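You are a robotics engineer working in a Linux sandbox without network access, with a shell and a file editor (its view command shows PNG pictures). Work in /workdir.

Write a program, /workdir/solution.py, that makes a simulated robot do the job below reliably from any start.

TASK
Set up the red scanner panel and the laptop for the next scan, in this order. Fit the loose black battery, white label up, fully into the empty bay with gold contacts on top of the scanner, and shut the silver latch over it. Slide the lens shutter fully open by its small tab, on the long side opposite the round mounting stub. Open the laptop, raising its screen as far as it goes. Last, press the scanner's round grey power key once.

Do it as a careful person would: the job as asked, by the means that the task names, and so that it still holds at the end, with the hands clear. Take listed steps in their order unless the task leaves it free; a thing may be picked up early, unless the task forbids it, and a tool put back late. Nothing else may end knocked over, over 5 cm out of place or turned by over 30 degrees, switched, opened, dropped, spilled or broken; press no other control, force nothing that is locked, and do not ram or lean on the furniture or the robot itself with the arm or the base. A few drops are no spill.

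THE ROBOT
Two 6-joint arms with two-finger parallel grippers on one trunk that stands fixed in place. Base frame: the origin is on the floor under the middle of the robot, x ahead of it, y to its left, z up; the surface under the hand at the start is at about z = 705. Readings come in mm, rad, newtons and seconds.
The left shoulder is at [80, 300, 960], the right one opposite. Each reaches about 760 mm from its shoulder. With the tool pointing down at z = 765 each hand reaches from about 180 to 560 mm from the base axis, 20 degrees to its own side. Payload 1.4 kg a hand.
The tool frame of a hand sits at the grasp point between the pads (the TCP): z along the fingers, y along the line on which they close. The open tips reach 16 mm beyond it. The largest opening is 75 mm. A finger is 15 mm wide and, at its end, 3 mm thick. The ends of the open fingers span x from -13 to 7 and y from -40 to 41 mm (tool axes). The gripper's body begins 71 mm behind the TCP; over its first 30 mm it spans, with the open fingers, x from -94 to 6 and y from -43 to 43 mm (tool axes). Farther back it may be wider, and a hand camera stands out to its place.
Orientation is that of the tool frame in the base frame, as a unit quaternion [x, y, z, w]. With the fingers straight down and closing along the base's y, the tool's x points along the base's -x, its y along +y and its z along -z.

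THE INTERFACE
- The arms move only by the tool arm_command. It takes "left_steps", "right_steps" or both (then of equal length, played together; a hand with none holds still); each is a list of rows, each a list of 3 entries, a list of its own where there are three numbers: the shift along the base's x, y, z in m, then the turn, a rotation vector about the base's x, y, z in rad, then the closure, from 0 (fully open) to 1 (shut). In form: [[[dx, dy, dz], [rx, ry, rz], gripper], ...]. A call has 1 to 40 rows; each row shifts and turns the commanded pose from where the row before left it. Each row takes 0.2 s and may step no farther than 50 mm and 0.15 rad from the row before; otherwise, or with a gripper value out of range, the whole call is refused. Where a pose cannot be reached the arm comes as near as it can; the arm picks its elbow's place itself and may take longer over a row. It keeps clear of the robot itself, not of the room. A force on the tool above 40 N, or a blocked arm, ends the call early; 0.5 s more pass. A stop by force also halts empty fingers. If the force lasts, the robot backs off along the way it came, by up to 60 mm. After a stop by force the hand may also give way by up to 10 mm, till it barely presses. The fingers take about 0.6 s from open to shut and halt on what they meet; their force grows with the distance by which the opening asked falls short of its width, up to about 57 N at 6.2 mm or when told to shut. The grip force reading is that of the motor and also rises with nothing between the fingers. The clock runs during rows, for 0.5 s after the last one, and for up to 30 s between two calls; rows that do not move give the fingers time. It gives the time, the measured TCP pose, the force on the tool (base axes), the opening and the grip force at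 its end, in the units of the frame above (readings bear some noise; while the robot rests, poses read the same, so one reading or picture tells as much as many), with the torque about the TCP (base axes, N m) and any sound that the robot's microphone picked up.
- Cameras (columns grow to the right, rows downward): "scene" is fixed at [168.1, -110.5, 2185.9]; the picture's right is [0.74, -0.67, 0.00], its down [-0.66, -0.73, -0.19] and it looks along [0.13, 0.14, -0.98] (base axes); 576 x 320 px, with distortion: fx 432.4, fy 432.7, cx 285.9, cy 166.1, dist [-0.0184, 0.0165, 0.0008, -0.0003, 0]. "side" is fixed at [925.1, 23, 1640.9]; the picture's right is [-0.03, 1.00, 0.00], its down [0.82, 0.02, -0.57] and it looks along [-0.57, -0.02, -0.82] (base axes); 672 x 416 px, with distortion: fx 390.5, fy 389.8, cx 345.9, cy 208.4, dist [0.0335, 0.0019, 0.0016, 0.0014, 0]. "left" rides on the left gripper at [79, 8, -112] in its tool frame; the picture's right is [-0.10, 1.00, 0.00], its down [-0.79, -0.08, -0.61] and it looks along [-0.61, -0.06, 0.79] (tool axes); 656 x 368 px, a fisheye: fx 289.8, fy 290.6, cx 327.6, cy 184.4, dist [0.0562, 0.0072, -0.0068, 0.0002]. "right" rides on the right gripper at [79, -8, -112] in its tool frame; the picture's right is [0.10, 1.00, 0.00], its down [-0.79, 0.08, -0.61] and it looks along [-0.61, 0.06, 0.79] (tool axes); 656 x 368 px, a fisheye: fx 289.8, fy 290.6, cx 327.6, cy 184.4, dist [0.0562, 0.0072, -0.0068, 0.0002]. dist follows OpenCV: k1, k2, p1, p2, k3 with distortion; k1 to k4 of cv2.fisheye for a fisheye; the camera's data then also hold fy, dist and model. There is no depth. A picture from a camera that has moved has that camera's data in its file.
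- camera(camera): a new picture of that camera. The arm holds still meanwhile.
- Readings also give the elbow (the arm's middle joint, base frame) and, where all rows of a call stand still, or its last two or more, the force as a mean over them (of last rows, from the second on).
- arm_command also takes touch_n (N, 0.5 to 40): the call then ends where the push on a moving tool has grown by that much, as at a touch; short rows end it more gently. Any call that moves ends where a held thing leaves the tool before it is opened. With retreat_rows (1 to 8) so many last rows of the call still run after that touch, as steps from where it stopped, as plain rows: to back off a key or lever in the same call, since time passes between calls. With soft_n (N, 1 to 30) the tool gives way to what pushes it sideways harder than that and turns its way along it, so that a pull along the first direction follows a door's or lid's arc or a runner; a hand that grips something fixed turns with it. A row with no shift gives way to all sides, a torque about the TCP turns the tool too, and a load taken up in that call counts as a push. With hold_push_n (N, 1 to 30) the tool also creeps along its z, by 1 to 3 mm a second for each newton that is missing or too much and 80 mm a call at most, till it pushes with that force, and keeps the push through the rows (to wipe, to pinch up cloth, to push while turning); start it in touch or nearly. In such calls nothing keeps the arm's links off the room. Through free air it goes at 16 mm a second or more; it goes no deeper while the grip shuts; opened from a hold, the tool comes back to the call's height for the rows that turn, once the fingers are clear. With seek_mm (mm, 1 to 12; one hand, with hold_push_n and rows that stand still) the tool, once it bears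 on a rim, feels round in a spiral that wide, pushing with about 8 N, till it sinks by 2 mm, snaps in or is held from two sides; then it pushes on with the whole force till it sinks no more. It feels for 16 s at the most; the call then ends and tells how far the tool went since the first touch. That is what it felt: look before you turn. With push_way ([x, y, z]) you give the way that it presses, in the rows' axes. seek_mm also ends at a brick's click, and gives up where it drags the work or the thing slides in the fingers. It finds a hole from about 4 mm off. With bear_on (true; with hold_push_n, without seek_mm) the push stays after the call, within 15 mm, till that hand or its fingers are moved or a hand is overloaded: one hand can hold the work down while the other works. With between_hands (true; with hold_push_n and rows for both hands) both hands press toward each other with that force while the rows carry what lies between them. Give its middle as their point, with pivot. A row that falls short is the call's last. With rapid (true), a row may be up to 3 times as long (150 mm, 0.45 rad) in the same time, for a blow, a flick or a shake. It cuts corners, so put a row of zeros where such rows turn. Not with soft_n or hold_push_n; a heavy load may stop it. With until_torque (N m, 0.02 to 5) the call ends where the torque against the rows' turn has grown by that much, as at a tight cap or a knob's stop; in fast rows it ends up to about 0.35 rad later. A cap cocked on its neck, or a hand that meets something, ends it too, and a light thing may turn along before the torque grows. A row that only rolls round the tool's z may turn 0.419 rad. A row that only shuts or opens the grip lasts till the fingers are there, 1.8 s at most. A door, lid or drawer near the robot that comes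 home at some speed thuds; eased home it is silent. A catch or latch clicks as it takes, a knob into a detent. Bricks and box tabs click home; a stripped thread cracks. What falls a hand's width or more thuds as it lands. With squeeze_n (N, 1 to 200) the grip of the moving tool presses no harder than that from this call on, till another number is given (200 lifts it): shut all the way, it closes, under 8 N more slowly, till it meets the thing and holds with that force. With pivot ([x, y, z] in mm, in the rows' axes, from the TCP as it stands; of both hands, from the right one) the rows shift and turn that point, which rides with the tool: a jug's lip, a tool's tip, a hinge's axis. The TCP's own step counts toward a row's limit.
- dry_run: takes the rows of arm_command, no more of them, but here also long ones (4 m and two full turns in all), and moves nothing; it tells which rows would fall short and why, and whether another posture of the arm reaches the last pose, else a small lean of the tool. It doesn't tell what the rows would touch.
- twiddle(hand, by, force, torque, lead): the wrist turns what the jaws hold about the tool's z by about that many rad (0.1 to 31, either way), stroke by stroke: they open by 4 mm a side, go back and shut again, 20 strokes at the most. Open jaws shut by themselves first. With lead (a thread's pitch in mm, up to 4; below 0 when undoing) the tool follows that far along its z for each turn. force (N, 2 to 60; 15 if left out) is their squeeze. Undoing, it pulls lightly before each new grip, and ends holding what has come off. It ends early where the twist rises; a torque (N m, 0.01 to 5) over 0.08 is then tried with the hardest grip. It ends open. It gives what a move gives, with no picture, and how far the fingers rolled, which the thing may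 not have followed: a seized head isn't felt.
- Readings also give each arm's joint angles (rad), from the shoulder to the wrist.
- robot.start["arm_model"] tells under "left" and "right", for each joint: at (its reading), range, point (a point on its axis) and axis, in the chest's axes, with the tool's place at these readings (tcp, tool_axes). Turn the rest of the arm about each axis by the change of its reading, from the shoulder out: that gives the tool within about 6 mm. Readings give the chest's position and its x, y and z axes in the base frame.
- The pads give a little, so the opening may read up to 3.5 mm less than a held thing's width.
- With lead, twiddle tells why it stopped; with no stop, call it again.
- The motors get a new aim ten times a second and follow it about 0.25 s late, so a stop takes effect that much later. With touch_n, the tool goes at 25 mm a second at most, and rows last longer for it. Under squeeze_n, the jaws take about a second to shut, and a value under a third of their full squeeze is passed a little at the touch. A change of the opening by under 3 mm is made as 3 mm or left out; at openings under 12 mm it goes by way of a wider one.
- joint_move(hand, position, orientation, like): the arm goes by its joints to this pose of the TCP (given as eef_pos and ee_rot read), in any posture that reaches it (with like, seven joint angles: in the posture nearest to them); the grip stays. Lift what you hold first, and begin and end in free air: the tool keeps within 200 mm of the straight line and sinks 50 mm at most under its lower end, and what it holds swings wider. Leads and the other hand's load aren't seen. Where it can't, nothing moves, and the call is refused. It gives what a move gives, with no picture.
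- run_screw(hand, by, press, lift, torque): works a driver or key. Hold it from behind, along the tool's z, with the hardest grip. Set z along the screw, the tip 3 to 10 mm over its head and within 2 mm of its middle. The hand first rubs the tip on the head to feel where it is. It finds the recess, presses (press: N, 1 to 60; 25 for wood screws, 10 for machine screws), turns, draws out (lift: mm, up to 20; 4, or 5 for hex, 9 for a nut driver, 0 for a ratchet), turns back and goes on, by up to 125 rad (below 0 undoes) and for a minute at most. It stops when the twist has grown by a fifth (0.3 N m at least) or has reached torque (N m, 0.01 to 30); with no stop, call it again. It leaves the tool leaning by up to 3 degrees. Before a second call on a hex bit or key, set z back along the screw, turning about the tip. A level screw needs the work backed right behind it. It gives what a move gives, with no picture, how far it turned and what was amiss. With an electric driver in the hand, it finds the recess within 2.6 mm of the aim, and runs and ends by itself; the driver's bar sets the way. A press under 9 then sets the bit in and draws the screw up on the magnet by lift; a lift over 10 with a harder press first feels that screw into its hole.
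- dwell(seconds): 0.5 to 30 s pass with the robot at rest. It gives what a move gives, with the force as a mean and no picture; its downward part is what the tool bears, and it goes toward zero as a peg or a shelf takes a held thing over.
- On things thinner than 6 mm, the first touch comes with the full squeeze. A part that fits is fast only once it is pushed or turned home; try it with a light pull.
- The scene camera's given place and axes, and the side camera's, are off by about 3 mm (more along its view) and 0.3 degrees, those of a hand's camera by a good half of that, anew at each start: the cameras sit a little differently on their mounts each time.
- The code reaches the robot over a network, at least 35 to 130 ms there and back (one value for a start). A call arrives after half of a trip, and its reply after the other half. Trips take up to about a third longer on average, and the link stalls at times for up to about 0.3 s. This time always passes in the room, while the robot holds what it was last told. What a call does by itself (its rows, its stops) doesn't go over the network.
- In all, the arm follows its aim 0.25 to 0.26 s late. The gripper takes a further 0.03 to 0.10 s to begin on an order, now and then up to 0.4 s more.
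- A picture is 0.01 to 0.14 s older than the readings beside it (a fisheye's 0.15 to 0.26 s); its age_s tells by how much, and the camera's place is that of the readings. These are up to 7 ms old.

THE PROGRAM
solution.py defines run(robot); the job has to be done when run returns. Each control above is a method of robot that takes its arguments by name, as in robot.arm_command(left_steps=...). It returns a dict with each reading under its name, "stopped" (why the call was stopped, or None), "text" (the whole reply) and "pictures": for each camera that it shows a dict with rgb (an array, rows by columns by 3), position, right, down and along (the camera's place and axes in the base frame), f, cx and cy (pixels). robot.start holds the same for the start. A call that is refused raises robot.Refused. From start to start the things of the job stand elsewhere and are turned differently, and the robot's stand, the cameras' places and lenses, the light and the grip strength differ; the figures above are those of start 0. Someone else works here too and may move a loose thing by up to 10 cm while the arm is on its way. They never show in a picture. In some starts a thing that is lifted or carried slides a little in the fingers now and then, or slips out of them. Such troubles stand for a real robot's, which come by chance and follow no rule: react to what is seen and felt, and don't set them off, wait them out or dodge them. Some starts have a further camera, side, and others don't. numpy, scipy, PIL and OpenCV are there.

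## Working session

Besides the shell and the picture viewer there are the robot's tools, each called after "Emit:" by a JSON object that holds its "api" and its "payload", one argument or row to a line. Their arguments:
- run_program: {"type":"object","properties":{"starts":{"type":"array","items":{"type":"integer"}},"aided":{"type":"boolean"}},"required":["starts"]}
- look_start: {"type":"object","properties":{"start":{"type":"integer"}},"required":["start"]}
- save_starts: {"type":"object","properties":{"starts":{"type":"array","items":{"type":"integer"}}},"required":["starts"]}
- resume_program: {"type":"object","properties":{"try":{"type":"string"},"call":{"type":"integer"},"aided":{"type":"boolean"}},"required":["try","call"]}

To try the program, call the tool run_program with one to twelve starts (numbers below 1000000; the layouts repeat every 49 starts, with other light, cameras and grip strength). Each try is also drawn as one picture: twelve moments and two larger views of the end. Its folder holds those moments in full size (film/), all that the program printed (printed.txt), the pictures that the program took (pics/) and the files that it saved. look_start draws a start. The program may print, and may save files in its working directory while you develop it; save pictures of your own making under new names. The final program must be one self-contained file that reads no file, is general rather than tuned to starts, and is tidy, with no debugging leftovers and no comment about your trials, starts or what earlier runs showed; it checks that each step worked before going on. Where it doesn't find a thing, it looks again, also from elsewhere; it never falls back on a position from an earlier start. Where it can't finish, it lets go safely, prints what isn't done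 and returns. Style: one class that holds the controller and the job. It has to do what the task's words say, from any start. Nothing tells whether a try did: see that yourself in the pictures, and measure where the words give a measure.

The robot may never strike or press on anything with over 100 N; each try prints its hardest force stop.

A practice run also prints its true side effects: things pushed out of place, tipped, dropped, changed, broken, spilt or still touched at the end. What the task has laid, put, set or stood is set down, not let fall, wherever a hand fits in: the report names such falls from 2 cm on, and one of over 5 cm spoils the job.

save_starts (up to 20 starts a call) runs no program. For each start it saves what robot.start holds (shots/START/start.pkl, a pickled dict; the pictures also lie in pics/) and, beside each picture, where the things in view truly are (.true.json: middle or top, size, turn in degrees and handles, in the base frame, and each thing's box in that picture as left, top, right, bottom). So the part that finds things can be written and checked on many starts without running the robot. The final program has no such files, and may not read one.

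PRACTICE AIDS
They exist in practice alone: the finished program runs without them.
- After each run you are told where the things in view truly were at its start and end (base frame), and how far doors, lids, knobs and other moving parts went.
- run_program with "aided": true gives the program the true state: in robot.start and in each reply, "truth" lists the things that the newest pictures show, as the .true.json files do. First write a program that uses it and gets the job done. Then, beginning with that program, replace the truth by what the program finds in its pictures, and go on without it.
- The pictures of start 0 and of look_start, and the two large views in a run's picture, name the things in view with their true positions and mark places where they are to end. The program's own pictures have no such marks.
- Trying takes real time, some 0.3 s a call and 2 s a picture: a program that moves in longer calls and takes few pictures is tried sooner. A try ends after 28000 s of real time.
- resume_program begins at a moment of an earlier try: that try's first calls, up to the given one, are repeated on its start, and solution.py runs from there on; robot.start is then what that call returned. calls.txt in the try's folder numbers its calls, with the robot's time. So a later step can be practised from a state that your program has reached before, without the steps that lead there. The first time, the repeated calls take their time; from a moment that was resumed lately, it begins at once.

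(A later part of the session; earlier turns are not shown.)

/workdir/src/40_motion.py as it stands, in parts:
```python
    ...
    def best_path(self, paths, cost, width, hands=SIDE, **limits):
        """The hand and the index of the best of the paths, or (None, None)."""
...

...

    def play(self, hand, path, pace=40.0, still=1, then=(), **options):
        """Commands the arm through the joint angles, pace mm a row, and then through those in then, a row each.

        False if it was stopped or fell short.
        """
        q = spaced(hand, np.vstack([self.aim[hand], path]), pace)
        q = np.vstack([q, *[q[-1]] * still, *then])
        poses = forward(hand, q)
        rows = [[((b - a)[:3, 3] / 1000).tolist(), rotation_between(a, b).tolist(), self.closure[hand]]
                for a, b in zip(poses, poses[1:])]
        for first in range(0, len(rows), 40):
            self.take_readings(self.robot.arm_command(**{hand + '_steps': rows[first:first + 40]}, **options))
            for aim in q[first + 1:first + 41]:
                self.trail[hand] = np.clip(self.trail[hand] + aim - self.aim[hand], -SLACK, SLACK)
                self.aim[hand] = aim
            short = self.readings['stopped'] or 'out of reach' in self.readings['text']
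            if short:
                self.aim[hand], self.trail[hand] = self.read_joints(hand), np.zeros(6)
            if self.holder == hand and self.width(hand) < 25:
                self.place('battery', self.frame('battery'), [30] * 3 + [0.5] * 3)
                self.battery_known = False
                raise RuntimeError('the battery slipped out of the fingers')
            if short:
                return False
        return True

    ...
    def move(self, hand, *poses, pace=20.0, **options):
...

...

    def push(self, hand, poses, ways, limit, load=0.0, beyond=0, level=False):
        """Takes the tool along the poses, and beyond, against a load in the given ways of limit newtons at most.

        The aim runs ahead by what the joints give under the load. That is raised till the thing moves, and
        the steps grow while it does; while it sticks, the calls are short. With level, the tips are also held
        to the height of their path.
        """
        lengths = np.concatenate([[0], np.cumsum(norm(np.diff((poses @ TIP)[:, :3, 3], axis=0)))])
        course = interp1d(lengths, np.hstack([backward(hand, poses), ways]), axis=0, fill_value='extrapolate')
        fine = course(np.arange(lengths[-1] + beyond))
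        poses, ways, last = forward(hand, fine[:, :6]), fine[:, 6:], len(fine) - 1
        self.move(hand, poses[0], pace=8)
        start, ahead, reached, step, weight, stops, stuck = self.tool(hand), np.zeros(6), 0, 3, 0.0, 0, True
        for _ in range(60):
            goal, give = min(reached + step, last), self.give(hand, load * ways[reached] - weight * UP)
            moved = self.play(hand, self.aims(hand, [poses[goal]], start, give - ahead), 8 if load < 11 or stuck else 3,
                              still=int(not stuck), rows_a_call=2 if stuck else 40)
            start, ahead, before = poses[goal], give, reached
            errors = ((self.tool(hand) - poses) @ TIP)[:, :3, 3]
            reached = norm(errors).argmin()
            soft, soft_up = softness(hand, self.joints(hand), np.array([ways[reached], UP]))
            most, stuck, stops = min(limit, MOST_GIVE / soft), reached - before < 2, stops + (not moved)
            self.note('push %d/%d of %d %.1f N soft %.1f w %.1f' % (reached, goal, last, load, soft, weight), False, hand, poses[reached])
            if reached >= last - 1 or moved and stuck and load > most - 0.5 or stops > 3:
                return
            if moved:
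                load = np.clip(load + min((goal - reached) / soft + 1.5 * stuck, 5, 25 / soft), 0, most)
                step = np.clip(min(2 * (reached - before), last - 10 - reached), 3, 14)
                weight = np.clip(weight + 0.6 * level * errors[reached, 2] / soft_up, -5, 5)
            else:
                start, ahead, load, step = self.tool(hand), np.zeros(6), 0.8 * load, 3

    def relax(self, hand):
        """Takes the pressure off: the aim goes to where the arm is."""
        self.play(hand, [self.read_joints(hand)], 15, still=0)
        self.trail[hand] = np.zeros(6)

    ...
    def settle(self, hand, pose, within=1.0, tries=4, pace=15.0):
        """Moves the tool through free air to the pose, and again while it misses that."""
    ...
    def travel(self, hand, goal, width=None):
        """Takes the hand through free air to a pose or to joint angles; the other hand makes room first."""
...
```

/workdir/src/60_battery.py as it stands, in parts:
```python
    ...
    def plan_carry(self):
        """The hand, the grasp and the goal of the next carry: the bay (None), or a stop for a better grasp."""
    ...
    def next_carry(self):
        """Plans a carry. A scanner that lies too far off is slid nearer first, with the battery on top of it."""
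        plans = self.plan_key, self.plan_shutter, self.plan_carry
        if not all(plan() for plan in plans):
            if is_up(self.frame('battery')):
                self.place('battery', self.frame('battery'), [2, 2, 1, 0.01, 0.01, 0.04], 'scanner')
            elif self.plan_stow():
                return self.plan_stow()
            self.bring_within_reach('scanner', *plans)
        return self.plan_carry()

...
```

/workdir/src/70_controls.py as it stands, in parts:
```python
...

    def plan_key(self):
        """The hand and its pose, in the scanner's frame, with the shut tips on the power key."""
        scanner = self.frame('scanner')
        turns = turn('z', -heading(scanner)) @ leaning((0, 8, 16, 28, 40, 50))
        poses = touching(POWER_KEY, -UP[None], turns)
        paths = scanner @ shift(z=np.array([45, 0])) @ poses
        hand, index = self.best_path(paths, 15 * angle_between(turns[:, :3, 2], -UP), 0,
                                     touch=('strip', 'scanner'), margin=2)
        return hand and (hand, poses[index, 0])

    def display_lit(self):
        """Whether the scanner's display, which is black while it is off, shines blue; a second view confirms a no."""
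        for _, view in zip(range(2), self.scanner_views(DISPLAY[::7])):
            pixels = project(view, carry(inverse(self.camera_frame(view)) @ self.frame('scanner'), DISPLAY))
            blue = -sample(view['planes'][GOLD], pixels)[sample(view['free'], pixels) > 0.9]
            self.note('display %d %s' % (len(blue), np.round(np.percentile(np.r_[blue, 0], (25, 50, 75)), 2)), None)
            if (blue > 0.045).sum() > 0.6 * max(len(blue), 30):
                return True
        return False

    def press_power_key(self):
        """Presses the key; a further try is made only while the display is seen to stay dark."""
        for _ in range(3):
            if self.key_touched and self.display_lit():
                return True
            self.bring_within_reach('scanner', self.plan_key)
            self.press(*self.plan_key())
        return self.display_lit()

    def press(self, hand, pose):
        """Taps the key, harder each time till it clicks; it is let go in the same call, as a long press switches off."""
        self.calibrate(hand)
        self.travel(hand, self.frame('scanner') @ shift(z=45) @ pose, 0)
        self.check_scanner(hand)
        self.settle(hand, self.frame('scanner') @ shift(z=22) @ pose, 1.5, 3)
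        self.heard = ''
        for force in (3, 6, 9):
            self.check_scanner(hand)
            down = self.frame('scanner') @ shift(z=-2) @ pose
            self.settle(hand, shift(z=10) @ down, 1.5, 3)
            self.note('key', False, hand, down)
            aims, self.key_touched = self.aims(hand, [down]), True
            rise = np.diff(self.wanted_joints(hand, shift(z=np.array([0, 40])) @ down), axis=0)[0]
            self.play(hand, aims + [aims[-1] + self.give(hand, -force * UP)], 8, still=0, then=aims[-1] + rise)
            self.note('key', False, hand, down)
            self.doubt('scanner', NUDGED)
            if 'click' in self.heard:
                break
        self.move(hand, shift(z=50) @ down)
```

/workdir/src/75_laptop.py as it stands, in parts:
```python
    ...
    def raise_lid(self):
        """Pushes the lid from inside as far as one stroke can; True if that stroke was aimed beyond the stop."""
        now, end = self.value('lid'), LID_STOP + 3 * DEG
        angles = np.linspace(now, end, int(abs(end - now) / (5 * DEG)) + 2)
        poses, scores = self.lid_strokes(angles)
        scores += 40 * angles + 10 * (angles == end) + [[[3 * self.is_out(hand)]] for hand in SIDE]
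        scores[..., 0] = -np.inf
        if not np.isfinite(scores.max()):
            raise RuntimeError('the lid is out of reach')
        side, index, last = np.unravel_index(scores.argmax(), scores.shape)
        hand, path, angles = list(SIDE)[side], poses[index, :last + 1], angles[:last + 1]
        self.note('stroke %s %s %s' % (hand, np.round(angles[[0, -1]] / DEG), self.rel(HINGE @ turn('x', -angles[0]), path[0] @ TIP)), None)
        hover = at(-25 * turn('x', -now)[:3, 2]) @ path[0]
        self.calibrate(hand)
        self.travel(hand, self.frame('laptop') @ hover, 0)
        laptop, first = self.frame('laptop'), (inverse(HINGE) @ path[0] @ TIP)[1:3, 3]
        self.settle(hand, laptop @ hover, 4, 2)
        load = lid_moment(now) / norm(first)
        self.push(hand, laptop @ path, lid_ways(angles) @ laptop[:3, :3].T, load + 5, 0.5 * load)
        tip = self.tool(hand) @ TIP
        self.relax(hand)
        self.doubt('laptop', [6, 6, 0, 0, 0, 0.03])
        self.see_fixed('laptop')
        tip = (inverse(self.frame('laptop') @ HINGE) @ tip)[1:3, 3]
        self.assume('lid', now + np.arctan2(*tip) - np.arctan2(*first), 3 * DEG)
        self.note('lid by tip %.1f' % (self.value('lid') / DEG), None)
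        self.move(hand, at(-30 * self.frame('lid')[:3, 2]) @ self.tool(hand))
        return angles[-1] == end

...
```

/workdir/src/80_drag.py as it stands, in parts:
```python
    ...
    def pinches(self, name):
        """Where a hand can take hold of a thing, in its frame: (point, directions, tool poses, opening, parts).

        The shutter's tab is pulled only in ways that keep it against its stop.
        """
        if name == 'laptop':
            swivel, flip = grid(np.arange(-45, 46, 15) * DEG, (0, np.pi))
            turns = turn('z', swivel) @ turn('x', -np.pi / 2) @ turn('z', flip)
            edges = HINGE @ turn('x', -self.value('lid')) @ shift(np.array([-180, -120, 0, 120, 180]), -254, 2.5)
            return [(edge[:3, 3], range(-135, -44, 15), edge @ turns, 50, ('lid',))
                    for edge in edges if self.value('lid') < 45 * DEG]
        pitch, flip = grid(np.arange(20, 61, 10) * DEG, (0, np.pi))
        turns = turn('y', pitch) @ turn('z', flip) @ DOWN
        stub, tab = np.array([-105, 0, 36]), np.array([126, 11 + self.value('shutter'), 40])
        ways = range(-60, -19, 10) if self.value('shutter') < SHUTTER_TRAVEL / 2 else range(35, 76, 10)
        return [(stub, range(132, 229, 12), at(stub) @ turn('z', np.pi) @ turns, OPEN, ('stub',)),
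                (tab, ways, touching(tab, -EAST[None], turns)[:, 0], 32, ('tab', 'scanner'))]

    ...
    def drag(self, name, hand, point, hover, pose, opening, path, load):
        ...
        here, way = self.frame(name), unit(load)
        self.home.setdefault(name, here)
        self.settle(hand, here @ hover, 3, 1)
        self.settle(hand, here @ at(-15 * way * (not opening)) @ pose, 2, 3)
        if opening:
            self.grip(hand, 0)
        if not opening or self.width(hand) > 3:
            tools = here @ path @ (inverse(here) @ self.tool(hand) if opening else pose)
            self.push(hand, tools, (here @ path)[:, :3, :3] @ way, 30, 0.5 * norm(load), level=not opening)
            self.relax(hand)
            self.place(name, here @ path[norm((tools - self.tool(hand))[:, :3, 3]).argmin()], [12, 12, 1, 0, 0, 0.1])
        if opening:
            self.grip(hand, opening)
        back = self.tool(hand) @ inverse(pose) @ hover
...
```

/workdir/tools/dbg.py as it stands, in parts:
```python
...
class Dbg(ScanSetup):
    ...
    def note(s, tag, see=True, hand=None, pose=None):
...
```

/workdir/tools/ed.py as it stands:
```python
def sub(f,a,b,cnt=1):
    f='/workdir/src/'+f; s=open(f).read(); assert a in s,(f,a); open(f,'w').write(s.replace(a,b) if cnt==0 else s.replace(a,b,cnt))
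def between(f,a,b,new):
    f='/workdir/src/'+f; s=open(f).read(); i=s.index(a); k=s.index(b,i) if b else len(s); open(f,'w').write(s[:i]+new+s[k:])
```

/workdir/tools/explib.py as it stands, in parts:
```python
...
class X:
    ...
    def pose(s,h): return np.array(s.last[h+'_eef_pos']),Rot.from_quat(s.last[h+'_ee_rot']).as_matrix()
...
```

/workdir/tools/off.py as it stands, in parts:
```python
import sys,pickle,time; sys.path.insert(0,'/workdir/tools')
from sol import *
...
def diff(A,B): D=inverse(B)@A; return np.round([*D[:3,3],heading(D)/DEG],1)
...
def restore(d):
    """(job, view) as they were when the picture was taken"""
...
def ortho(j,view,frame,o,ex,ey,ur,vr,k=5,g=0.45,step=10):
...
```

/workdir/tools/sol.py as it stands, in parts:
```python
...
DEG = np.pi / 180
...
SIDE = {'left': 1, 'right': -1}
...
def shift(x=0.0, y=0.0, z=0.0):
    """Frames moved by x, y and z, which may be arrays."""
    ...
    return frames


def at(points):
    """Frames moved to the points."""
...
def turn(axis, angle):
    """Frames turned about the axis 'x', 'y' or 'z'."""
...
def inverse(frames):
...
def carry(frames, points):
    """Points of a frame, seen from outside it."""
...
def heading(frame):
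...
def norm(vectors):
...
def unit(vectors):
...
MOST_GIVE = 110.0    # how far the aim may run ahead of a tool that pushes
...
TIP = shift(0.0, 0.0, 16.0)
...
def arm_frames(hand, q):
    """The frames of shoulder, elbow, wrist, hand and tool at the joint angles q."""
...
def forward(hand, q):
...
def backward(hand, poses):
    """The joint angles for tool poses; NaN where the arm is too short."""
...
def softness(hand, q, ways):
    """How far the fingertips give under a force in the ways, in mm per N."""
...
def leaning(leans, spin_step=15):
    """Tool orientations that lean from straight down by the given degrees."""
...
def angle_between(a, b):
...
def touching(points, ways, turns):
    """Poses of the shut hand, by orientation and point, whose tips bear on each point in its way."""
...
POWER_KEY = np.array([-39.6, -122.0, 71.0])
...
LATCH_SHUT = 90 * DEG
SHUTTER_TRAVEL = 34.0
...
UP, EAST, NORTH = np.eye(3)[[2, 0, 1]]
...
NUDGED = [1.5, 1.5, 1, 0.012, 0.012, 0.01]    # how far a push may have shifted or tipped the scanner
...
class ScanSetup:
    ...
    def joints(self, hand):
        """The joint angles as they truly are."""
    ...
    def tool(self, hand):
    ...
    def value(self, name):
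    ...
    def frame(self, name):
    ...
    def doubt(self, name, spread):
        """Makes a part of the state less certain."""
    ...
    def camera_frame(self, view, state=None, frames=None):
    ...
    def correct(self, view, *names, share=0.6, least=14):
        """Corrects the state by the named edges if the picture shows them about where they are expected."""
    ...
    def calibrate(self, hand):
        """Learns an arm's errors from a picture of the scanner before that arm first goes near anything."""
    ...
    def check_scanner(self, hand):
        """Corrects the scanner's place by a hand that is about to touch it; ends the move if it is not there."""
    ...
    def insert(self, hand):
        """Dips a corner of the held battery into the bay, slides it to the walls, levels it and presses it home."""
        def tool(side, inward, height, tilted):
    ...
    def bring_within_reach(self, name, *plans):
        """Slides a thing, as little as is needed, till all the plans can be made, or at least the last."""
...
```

```bash
cd /workdir
python3 - <<'E'
import sys; sys.path.insert(0,'/workdir/tools')
from ed import *
between('70_controls.py','    def plan_key(self):','    def display_lit(self):','''    def plan_key(self, leans=(0, 8, 16)):
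        """The hand and its pose, in the scanner's frame, with the shut tips on the power key.

        The hand stands about upright: when it leans, its soft wrist lets the key bounce.
        """
        scanner = self.frame('scanner')
        turns = turn('z', -heading(scanner)) @ leaning(leans)
        poses = touching(POWER_KEY, -UP[None], turns)
        paths = scanner @ shift(z=np.array([45, 0])) @ poses
        hand, index = self.best_path(paths, 30 * angle_between(turns[:, :3, 2], -UP), 0,
                                     touch=('strip', 'scanner'), margin=2)
        return hand and (hand, poses[index, 0])

    def plan_far_key(self):
        return self.plan_key() or self.plan_key((22, 28)) or self.plan_key((40, 50))

''')
between('70_controls.py','    def press_power_key(self):',None,'''    def press_power_key(self):
        """Presses the key; a further try is made only while the display is seen to stay dark."""
        for _ in range(3):
            if self.key_touched and self.display_lit():
                return True
            self.bring_within_reach('scanner', self.plan_key, self.plan_far_key)
            self.press(*self.plan_far_key())
        return self.display_lit()

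    def press(self, hand, pose):
        """Presses the key to its bottom in one go and lets go of it smartly, so that it switches only once."""
        self.calibrate(hand)
        self.travel(hand, self.frame('scanner') @ shift(z=45) @ pose, 0)
        for height in (22, 10):
            self.check_scanner(hand)
            self.settle(hand, self.frame('scanner') @ shift(z=height) @ pose, 1.5, 3)
        down = self.frame('scanner') @ shift(z=-2) @ pose
        self.note('key %.0f' % (angle_between(pose[:3, 2], -UP) / DEG), False, hand, down)
        self.heard, self.key_touched = '', True
        aims, pressure = self.aims(hand, [down]), self.give(hand, -(4 + 4 / softness(hand, self.joints(hand), UP)) * UP)
        if self.play(hand, aims + [aims[-1] + pressure], 6) and 'click' not in self.heard:
            self.play(hand, [self.aim[hand] + pressure], 8)
        self.note('key', False, hand, down)
        aim = forward(hand, self.aim[hand])
        inward = unit((arm_frames(hand, self.aim[hand])[0] - aim)[:3, 3] * [1, 1, 0])
        self.play(hand, [backward(hand, at(115 * UP + 20 * inward) @ aim)], 140, still=3, rapid=True)
        self.note('key', False, hand, down)
        self.doubt('scanner', NUDGED)
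''')
sub('40_motion.py','''still=1, then=(), **options):
        """Commands the arm through the joint angles, pace mm a row, and then through those in then, a row each.

        False if it was stopped or fell short.
        """
''','''still=1, **options):
        """Commands the arm through the joint angles, pace mm a row; False if it was stopped or fell short."""
''')
sub('40_motion.py','q = np.vstack([q, *[q[-1]] * still, *then])','q = np.vstack([q] + [q[-1]] * still)')
between('40_motion.py','    def push(self,','    def relax(self','''    def push(self, hand, poses, ways, limit, load=0.0, beyond=0, level=False):
        """Takes the tool along the poses, and beyond, against a load in the given ways of limit newtons at most.

        The aim runs ahead by what the joints give under the load. That is raised till the thing moves, and
        the steps grow while it does. With level, the tips are also held to the height of their path.
        """
        lengths = np.concatenate([[0], np.cumsum(norm(np.diff((poses @ TIP)[:, :3, 3], axis=0)))])
        course = interp1d(lengths, np.hstack([backward(hand, poses), ways]), axis=0, fill_value='extrapolate')
        fine = course(np.arange(lengths[-1] + beyond))
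        poses, ways, last = forward(hand, fine[:, :6]), fine[:, 6:], len(fine) - 1
        self.move(hand, poses[0], pace=8)
        start, ahead, reached, step, weight, stops, stuck = self.tool(hand), np.zeros(6), 0, 3, 0.0, 0, True
        soft = softness(hand, self.joints(hand), ways[0])
        for _ in range(60):
            goal, give = min(reached + step, last), self.give(hand, load * ways[reached] - weight * UP)
            pace = max(8, 2.5 * soft) if stuck else 8 if load < 11 else 3
            moved = self.play(hand, self.aims(hand, [poses[goal]], start, give - ahead), pace)
            start, ahead, before = poses[goal], give, reached
            errors = ((self.tool(hand) - poses) @ TIP)[:, :3, 3]
            reached, blocked = norm(errors).argmin(), 'blocked' in str(self.readings['stopped'])
            soft, soft_up = softness(hand, self.joints(hand), np.array([ways[reached], UP]))
            most, stuck, stops = min(limit, MOST_GIVE / soft), reached - before < 2, stops + (not moved)
            self.note('push %d/%d of %d %.1f N soft %.1f w %.1f' % (reached, goal, last, load, soft, weight), False, hand, poses[reached])
            if reached >= last - 1 or (moved or blocked) and stuck and load > most - 0.5 or stops > 4:
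                return
            if moved:
                load = np.clip(load + min((goal - reached) / soft + 1.5 * stuck, 5, 25 / soft), 0, most)
                step = np.clip(min(2 * (reached - before), last - 10 - reached), 3, 14)
                weight = np.clip(weight + 0.6 * level * errors[reached, 2] / soft_up, -5, 5)
            else:
                start, ahead, step, stuck = self.tool(hand), np.zeros(6), 3, True
                load = min(load + 2, most) if blocked else 0.8 * load

''')
sub('75_laptop.py','load + 5, 0.5 * load)','load + 5, 1.2 * load)')
E
cat tools/plans.py
```

```text
"""offline: which plans exist per layout, and which drags would be chosen (drags are taken to go as planned)"""
from off import *
def rel(a,b):
    D=inverse(a)@b; return np.round([*D[:2,3],heading(D)/DEG])
def job(s):
    j=shot(s); F=true_frames(s); j.log=''
    for n in F: j.place(n,F[n],[1]*6)
    for h in SIDE: j.read[h]=PARK.copy()
    def drag(name,hand,point,hover,pose,opening,path,load):
        home=j.home.setdefault(name,j.frame(name)); C=FOOTING[name][0]
        j.place(name,j.frame(name)@path[-1],[1]*6)
        j.log+=' %s%s@%d>%s=%.1f'%(hand[0],np.round(point[:2]),round(np.arctan2(load[1],load[0])/DEG),rel(home@C,j.frame(name)@C),displacement(name,home,j.frame(name)))
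    j.drag=drag
    return j
def step(j,tag,f,*a):
    t=time.time(); j.log=''
    try:
        if f(*a) is False and len(a)==1: j.log+=' STUCK'
    except RuntimeError: j.log+=' NONE'
    return ' | %s%s%s'%(tag,j.log,'(%.0fs)'%(time.time()-t) if time.time()-t>4 else '') if j.log else ''
def carried(j,p):
    if not p: return ' NOCARRY'
    hand,g,goal=p
    j.place('battery',j.frame('scanner')@BAY if goal is None else goal,[1]*6,'scanner' if goal is None or goal[2,3]>745 else 'room')
    return ' %s%.0f%s'%(hand[0],np.arcsin(-GRASPS[g][2,0])/DEG,'' if goal is None else '>stop')
if __name__=='__main__':
  for s in map(int,sys.argv[1:]):
    j=job(s); o='%2d'%s; B=j.bring_within_reach; plans=j.plan_key,j.plan_shutter,j.plan_carry
    need=[bool(p()) for p in plans]
    if not all(need):
        o+=' far%s'%np.int32(need)+carried(j,j.plan_stow())
        o+=step(j,'bay',B,'scanner',*plans)
    for _ in range(4):
        p=j.plan_carry(); o+=carried(j,p)
        if not p or p[2] is None: break
    j.place('battery',j.frame('scanner')@BAY,[1]*6,'scanner')
    o+=step(j,'latch',B,'scanner',j.plan_latch); j.assume('latch',np.pi/2,0.1)
    o+=step(j,'tab',B,'scanner',j.plan_key,j.plan_shutter); j.assume('shutter',34,0.1)
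    o+=step(j,'lid',B,'laptop',j.lid_within_reach); j.assume('lid',LID_STOP,0.1)
    o+=step(j,'back',j.put_back,'laptop')
    o+=step(j,'key',B,'scanner',j.plan_key)
    o+=step(j,'back',j.put_back,'scanner')
    print(o,flush=True)
```

```bash
cd /workdir && python3 - <<'E'
import sys; sys.path.insert(0,'/workdir/tools')
from ed import *
sub('80_drag.py','30, 0.5 * norm(load)','30, 0.8 * norm(load)')
E
time tools/allplans 8 17 18 19 24 27 29 33 34 36 39 47
```

```text
 8 far[0 1 1] r-10>stop | bay r[-105 0]@132>[-33 58 -25]=1.5 r10 | back r[-121 0]@-21>[ 26 11 -10]=0.6
17 far[0 1 0] r-10>stop | bay l[126 11]@-20>[112 -68 -23]=2.6 r0 | back r[123 85]@166>[ 16 -41 19]=1.1 l[ -20 -160]@104>[-3 -4 6]=0.2
18 far[0 1 0] r40>stop | bay r[126 11]@-20>[ 173 -144 -40]=4.4(6s) r-10>stop r0 | back r[123 -25]@180>[ 62 -24 -55]=2.0 r[-20 160]@-104>[ 4 -60 -33]=1.2 r[123 85]@166>[-26 -35 -17]=0.8 l[ 75 -160]@76>[-10 2 -4]=0.2
19 l-30>stop l0
24 l-30
27 far[1 0 0] r40>stop | bay r[-105 0]@168>[-200 87 -23]=4.4(13s) r10 | back r[-121 0]@-14>[-6 7 6]=0.2
29 far[0 1 0] r-30>stop | bay l[126 11]@-30>[ 67 -57 -20]=1.7(13s) r10>stop r40 | key r[126 45]@55>[163 64 14]=3.5 | back r[123 -25]@-166>[ 30 28 -12]=0.9 r[ 25 160]@-104>[16 -5 -6]=0.3
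33 l-30>stop l0
34 far[1 1 0] r-10>stop | bay r[126 11]@-30>[ 90 -90 -30]=2.4(36s) r0 | back r[123 -25]@166>[ 4 -7 -30]=1.0 r[123 120]@166>[-21 11 -14]=0.6
36 far[0 1 1] r-10>stop r-30 | key r[126 45]@35>[68 54 7]=1.7 | back r[ 75 160]@-104>[60 -5 5]=1.2 r[123 -25]@180>[ 2 -7 -1]=0.1
39 l-30
47 far[0 1 0] r40>stop | bay r[126 11]@-20>[118 -74 -24]=2.7(13s) r0>stop r-30 | key r[126 45]@55>[201 4 1]=4.0 | back l[123 -25]@-166>[ 47 2 -28]=1.2 r[-20 160]@-104>[ 23 -31 -15]=0.7 r[123 85]@166>[ -3 -20 -3]=0.4
real	1m15.097s
user	2m11.284s
sys	0m6.408s
```

```bash
cd /workdir && python3 - <<'E'
import sys; sys.path.insert(0,'/workdir/tools')
from ed import *
sub('80_drag.py','''        ways = range(-60, -19, 10) if self.value('shutter') < SHUTTER_TRAVEL / 2 else range(35, 76, 10)
''','''        is_next, is_open = self.value('latch') > LATCH_SHUT / 2, self.value('shutter') > SHUTTER_TRAVEL / 2
        ways = range(35, 76, 10) if is_open else range(-60, 21 if is_next else -19, 10)
''')
sub('80_drag.py',"The shutter's tab is pulled only in ways that keep it against its stop.","The shutter's tab is pulled only in ways that keep it against its stop, unless its turn has come.")
sub('60_battery.py','''        plans = self.plan_key, self.plan_shutter, self.plan_carry
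        if not all(plan() for plan in plans):
''','''        if not self.plan_carry():
''')
sub('60_battery.py',"self.bring_within_reach('scanner', *plans)","self.bring_within_reach('scanner', self.plan_key, self.plan_shutter, self.plan_carry)")
s=open('/workdir/tools/plans.py').read()
s=s.replace("if not all(need):","if not need[2]:").replace("B,'scanner',j.plan_key)","B,'scanner',j.plan_key,j.plan_far_key)")
open('/workdir/tools/plans.py','w').write(s)
E
time tools/allplans 8 29 36 47
```

```text
 8 r0 | tab r[-105 0]@132>[-33 58 -25]=1.5 | back r[-121 0]@-21>[ 26 11 -10]=0.6
29 far[0 1 0] r-30>stop | bay l[126 11]@-30>[ 67 -57 -20]=1.7(18s) r10>stop r40 | tab l[126 11]@20>[229 -37 -5]=4.6 | back r[123 -25]@180>[ 44 11 -24]=1.1 r[-20 160]@-104>[ 26 -18 -13]=0.6
36 r-30 | tab r[126 11]@20>[79 35 8]=1.7(4s) | back r[123 -25]@-166>[12 17 -5]=0.5
47 far[0 1 0] r40>stop | bay r[126 11]@-20>[118 -74 -24]=2.7(17s) r0>stop r-30 | tab r[126 11]@20>[224 -73 -14]=4.7 | back l[123 -25]@-166>[ 53 -20 -48]=1.7 r[-20 160]@-104>[ 4 -58 -28]=1.1 l[123 85]@166>[-24 -38 -15]=0.8
real	0m48.564s
user	0m49.107s
sys	0m4.615s
```

```bash
cd /workdir && tools/pr 028_start125 150 | sed -n '/DONE shut the latch/,/DONE open the shutter/p' | sed 's/\[ */[/g; s/  */ /g' | cut -c1-110; tools/py <<'E'
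V=load('028_start125')
ims=[]
for t in (205,235,260):
    d=min([d for d in V if d['pic'] is not None and d['pic']['name'] in SIDE],key=lambda d:abs(d['readings']['t']-t))
    j,v=restore(d); j.correct(v,'scanner')
    eye=carry(inverse(j.frame('scanner')),j.camera_frame(v)[:3,3]); print(eye.round())
    im=ortho(j,v,j.frame('scanner'),(0,0,52),(0,1,0),(-1,0,0),(-40,100),(-165,-95),k=4.5,g=0.6)
    ims.append(np.hstack([im,cv2.resize(v['rgb'][...,::-1],None,fx=im.shape[0]/368,fy=im.shape[0]/368)]))
cv2.imwrite('/workdir/v/a.png',np.vstack(ims))
E
```

```text
DONE shut the latch t178
 see 26 right ('scanner',) 0.97 37 True
 see 27 right ('scanner',) 0.91 31 True
push 2/3 of 42 0.0 N soft 3.6 w 0.0 r t187 err [0.7 0.2 0.5] [0.1 -0.3 -0.1] F [-7.2, -1.1, 3.1] w 0.0 38.4
push 3/6 of 42 0.3 N soft 3.6 w 0.0 r t188 err [0.4 -0.1 0.6] [0.1 0.2 -0.4] F [-9.0, -0.8, 2.4] w 0.0 38.7
push 9/6 of 42 2.6 N soft 3.6 w 0.1 r t189 err [0.2 0. 1.7] [0.2 -0.5 0.1] F [3.8, -2.4, -1.8] w 0.0 38.5
push 22/21 of 42 1.8 N soft 3.6 w 0.3 r t190 err [-0.3 -0.1 0.6] [0. -0.6 0.1] F [-16.0, -1.7, 5.0] w 0.0 38.6
push 32/32 of 42 1.5 N soft 3.6 w 0.3 r t192 err [0.3 0.4 0.8] [0.1 -0.4 -0. ] F [1.8, -1.8, 1.2] w 0.0 38.3
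push 35/35 of 42 1.5 N soft 3.6 w 0.4 r t193 err [0. -0.2 0.2] [0.1 -0.2 -0.2] F [-12.0, -1.9, 3.6] w 0.0 38.5
push 37/38 of 42 1.5 N soft 3.6 w 0.4 r t194 err [0.3 0. 0. ] [0.1 -0.3 -0.1] F [-13.5, -2.0, 4.7] w 0.0 39.0
push 38/40 of 42 1.8 N soft 3.6 w 0.4 r t195 err [0.3 -0.4 0.3] [0.2 -0.1 -0.2] F [-6.4, -2.7, 2.6] w 0.0 38.8
push 39/41 of 42 3.8 N soft 3.6 w 0.4 r t196 err [0.5 -0.1 1.1] [0.3 0.4 -0.2] F [2.2, -6.6, 0.7] w 0.0 38.5
push 40/42 of 42 5.9 N soft 3.6 w 0.5 r t197 err [0. -0.5 1.1] [0.4 0.5 -0.2] F [5.0, -6.8, 0.6] w 0.0 38.6
 see 28 right ('scanner',) 0.82 62 True
shutter 31.5 t205
 see 29 right ('scanner',) 1.00 34 True
 see 30 right ('scanner',) 0.68 23 True
push 1/3 of 14 0.0 N soft 3.6 w 0.0 r t220 err [-3. 0.6 -7.9] [0.2 0.8 -0.2] F [7.5, -1.9, -2.0] w 0.0 38.5
push 9/4 of 14 2.1 N soft 3.6 w -0.7 r t222 err [-0.8 0.1 5.7] [0.6 -0.7 0.4] F [-9.6, -0.9, 0.9] w 0.0 39.0
push 9/12 of 14 0.7 N soft 3.6 w -0.2 r t224 err [0.8 0.2 0.5] [0.8 0.6 -0.2] F [11.9, -7.0, 1.2] w 0.0 39.0
push 10/12 of 14 3.0 N soft 3.6 w -0.1 r t225 err [-0.1 0.4 -0.8] [0.6 0.4 -0.1] F [-11.5, -2.8, 2.2] w 0.0 38
push 11/13 of 14 5.1 N soft 3.6 w -0.2 r t226 err [-0.2 0.3 -0.4] [0.7 0.4 -0.2] F [1.2, -5.7, 0.5] w 0.0 38.4
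push 12/14 of 14 6.0 N soft 3.5 w -0.2 r t227 err [-0.3 -0.1 -0.3] [1.1 0.5 -0.2] F [7.9, -7.9, -1.1] w 0.0 38
 see 31 right ('scanner',) 0.82 63 True
shutter 31.0 t235
 see 32 right ('scanner',) 1.00 34 True
 see 33 right ('scanner',) 0.88 28 True
push 3/3 of 14 0.0 N soft 3.6 w 0.0 r t246 err [-0.8 -0. -1.3] [-0. 0.5 -0.1] F [-13.3, -0.7, 4.1] w 0.0 38.2
push 6/6 of 14 0.0 N soft 3.6 w -0.1 r t247 err [1. -0.6 0.4] [-0.1 0.3 -0.1] F [-8.6, -0.3, 2.3] w 0.0 38.3
push 7/9 of 14 0.0 N soft 3.6 w -0.1 r t248 err [1.7 -0.3 0.1] [-0.1 0.5 -0.2] F [-3.5, -1.9, 1.4] w 0.0 38.7
push 10/10 of 14 2.1 N soft 3.6 w -0.1 r t249 err [1.5 0.1 -0.7] [0.4 0.4 -0.1] F [6.9, -2.1, -0.3] w 0.0 38.5
push 11/13 of 14 2.1 N soft 3.6 w -0.1 r t250 err [0.9 -0.5 -0.9] [0.3 0.6 -0.2] F [-10.6, -3.9, 2.2] w 0.0 38
push 12/14 of 14 4.1 N soft 3.6 w -0.2 r t251 err [0.3 -0.4 -0.8] [0.9 1. -0.4] F [-9.6, -5.9, 3.0] w 0.0 38.5
push 12/14 of 14 6.0 N soft 3.6 w -0.3 r t252 err [0.5 0.2 0.1] [0.8 0.9 -0.4] F [0.6, -6.8, -0.2] w 0.0 38.5
 see 34 right ('scanner',) 0.82 63 True
shutter 34.5 t260
DONE open the shutter t260
[176. -98. 236.]
[179. -99. 237.]
[179. -98. 239.]
```

View /workdir/v/a.png

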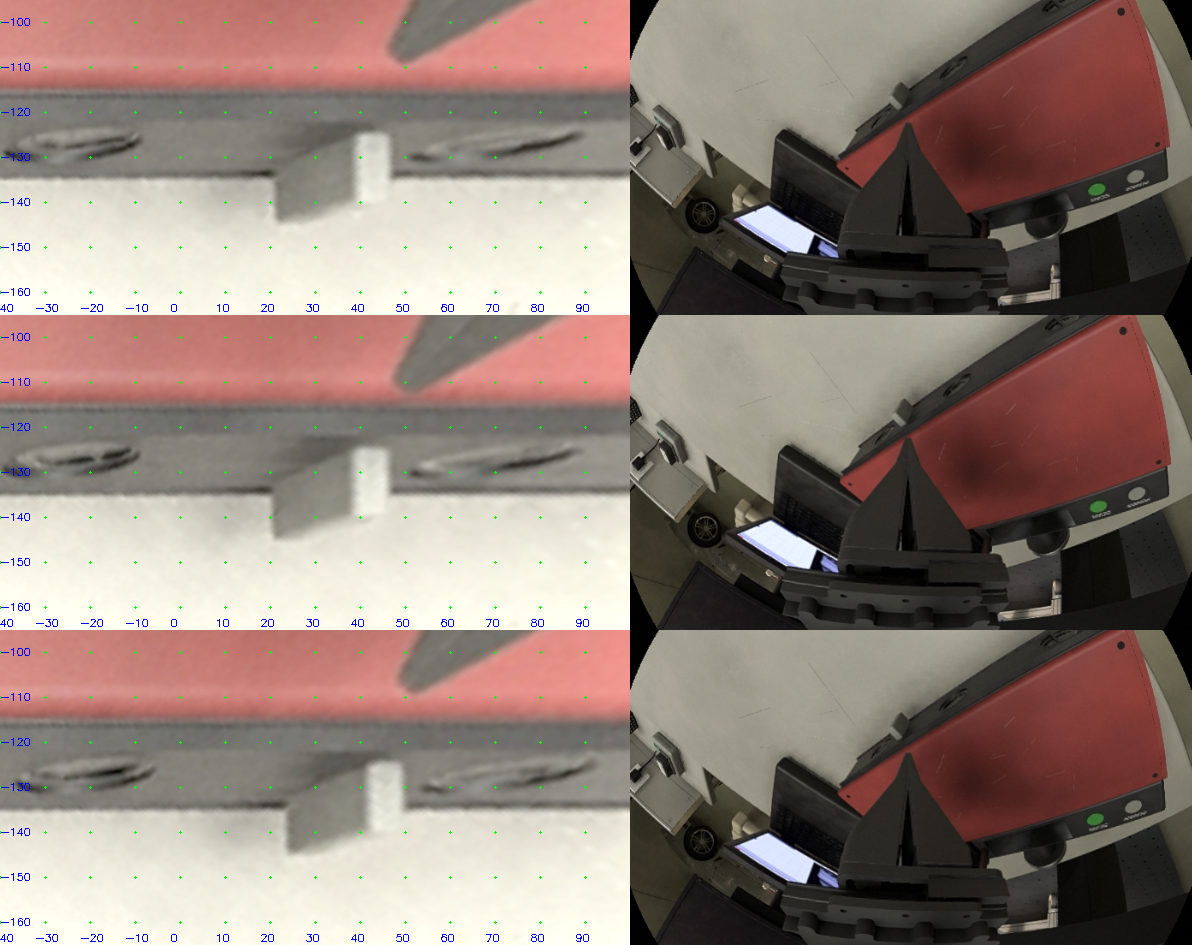

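```bash
cd /workdir; wc -l src/*.py; cat src/90_job.py
```

```text
  327 src/10_geometry.py
  187 src/20_vision.py
  295 src/30_filter.py
  234 src/40_motion.py
  107 src/50_find.py
  232 src/60_battery.py
  128 src/70_controls.py
   85 src/75_laptop.py
  150 src/80_drag.py
   51 src/90_job.py
 1796 total

    # ---------------------------------------------------------------------------- job

    def recover(self):
        """Lets go of all, the battery on the table or the scanner, takes the hands away and looks again."""
        for hand in filter(self.is_out, SIDE):
            self.relax(hand)
            if self.holder == hand:
                self.put_aside(hand)
            elif self.closure[hand] == 1 and self.width(hand) > 3:
                self.grip(hand, min(self.width(hand) + 20, OPEN))
            self.park(hand)
        for name in filter(self.anchor.__contains__, ('scanner', 'laptop')):
            self.see_fixed(name)

    def attempt(self, step):
        """Does a step, and begins it anew after a mishap; True once it is seen to be done."""
        for _ in range(3):
            try:
                return step()
            except (RuntimeError, self.robot.Refused) as mishap:
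                print('Mishap:', mishap)
            try:
                self.recover()
            except (RuntimeError, self.robot.Refused) as mishap:
                print('Mishap:', mishap)
        return False

    def do_job(self):
        steps = {'find the scanner and the laptop': self.survey,
                 'fit the battery': self.fit_battery,
                 'shut the latch': self.shut_latch,
                 'open the shutter': self.open_shutter,
                 'open the laptop': self.open_laptop,
                 'press the power key': self.press_power_key}
        left = list(steps)
        while left and self.attempt(steps[left[0]]):
            self.note('DONE ' + left[0], None)
            left.pop(0)
        recheck = 'scanner' in self.home and 'open the shutter' not in left
        left += [f'slide the {name} back to its place' for name in list(self.home)
                 if not self.attempt(lambda: self.put_back(name))]
        if recheck and not self.attempt(lambda: self.shutter_is_open() or self.open_shutter()):
            left.append('open the shutter')
        for hand in SIDE:
            self.attempt(lambda: self.park(hand))
        print('Not done: ' + ', '.join(left) if left else 'All is done.')


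def run(robot):
    ScanSetup(robot).do_job()
```

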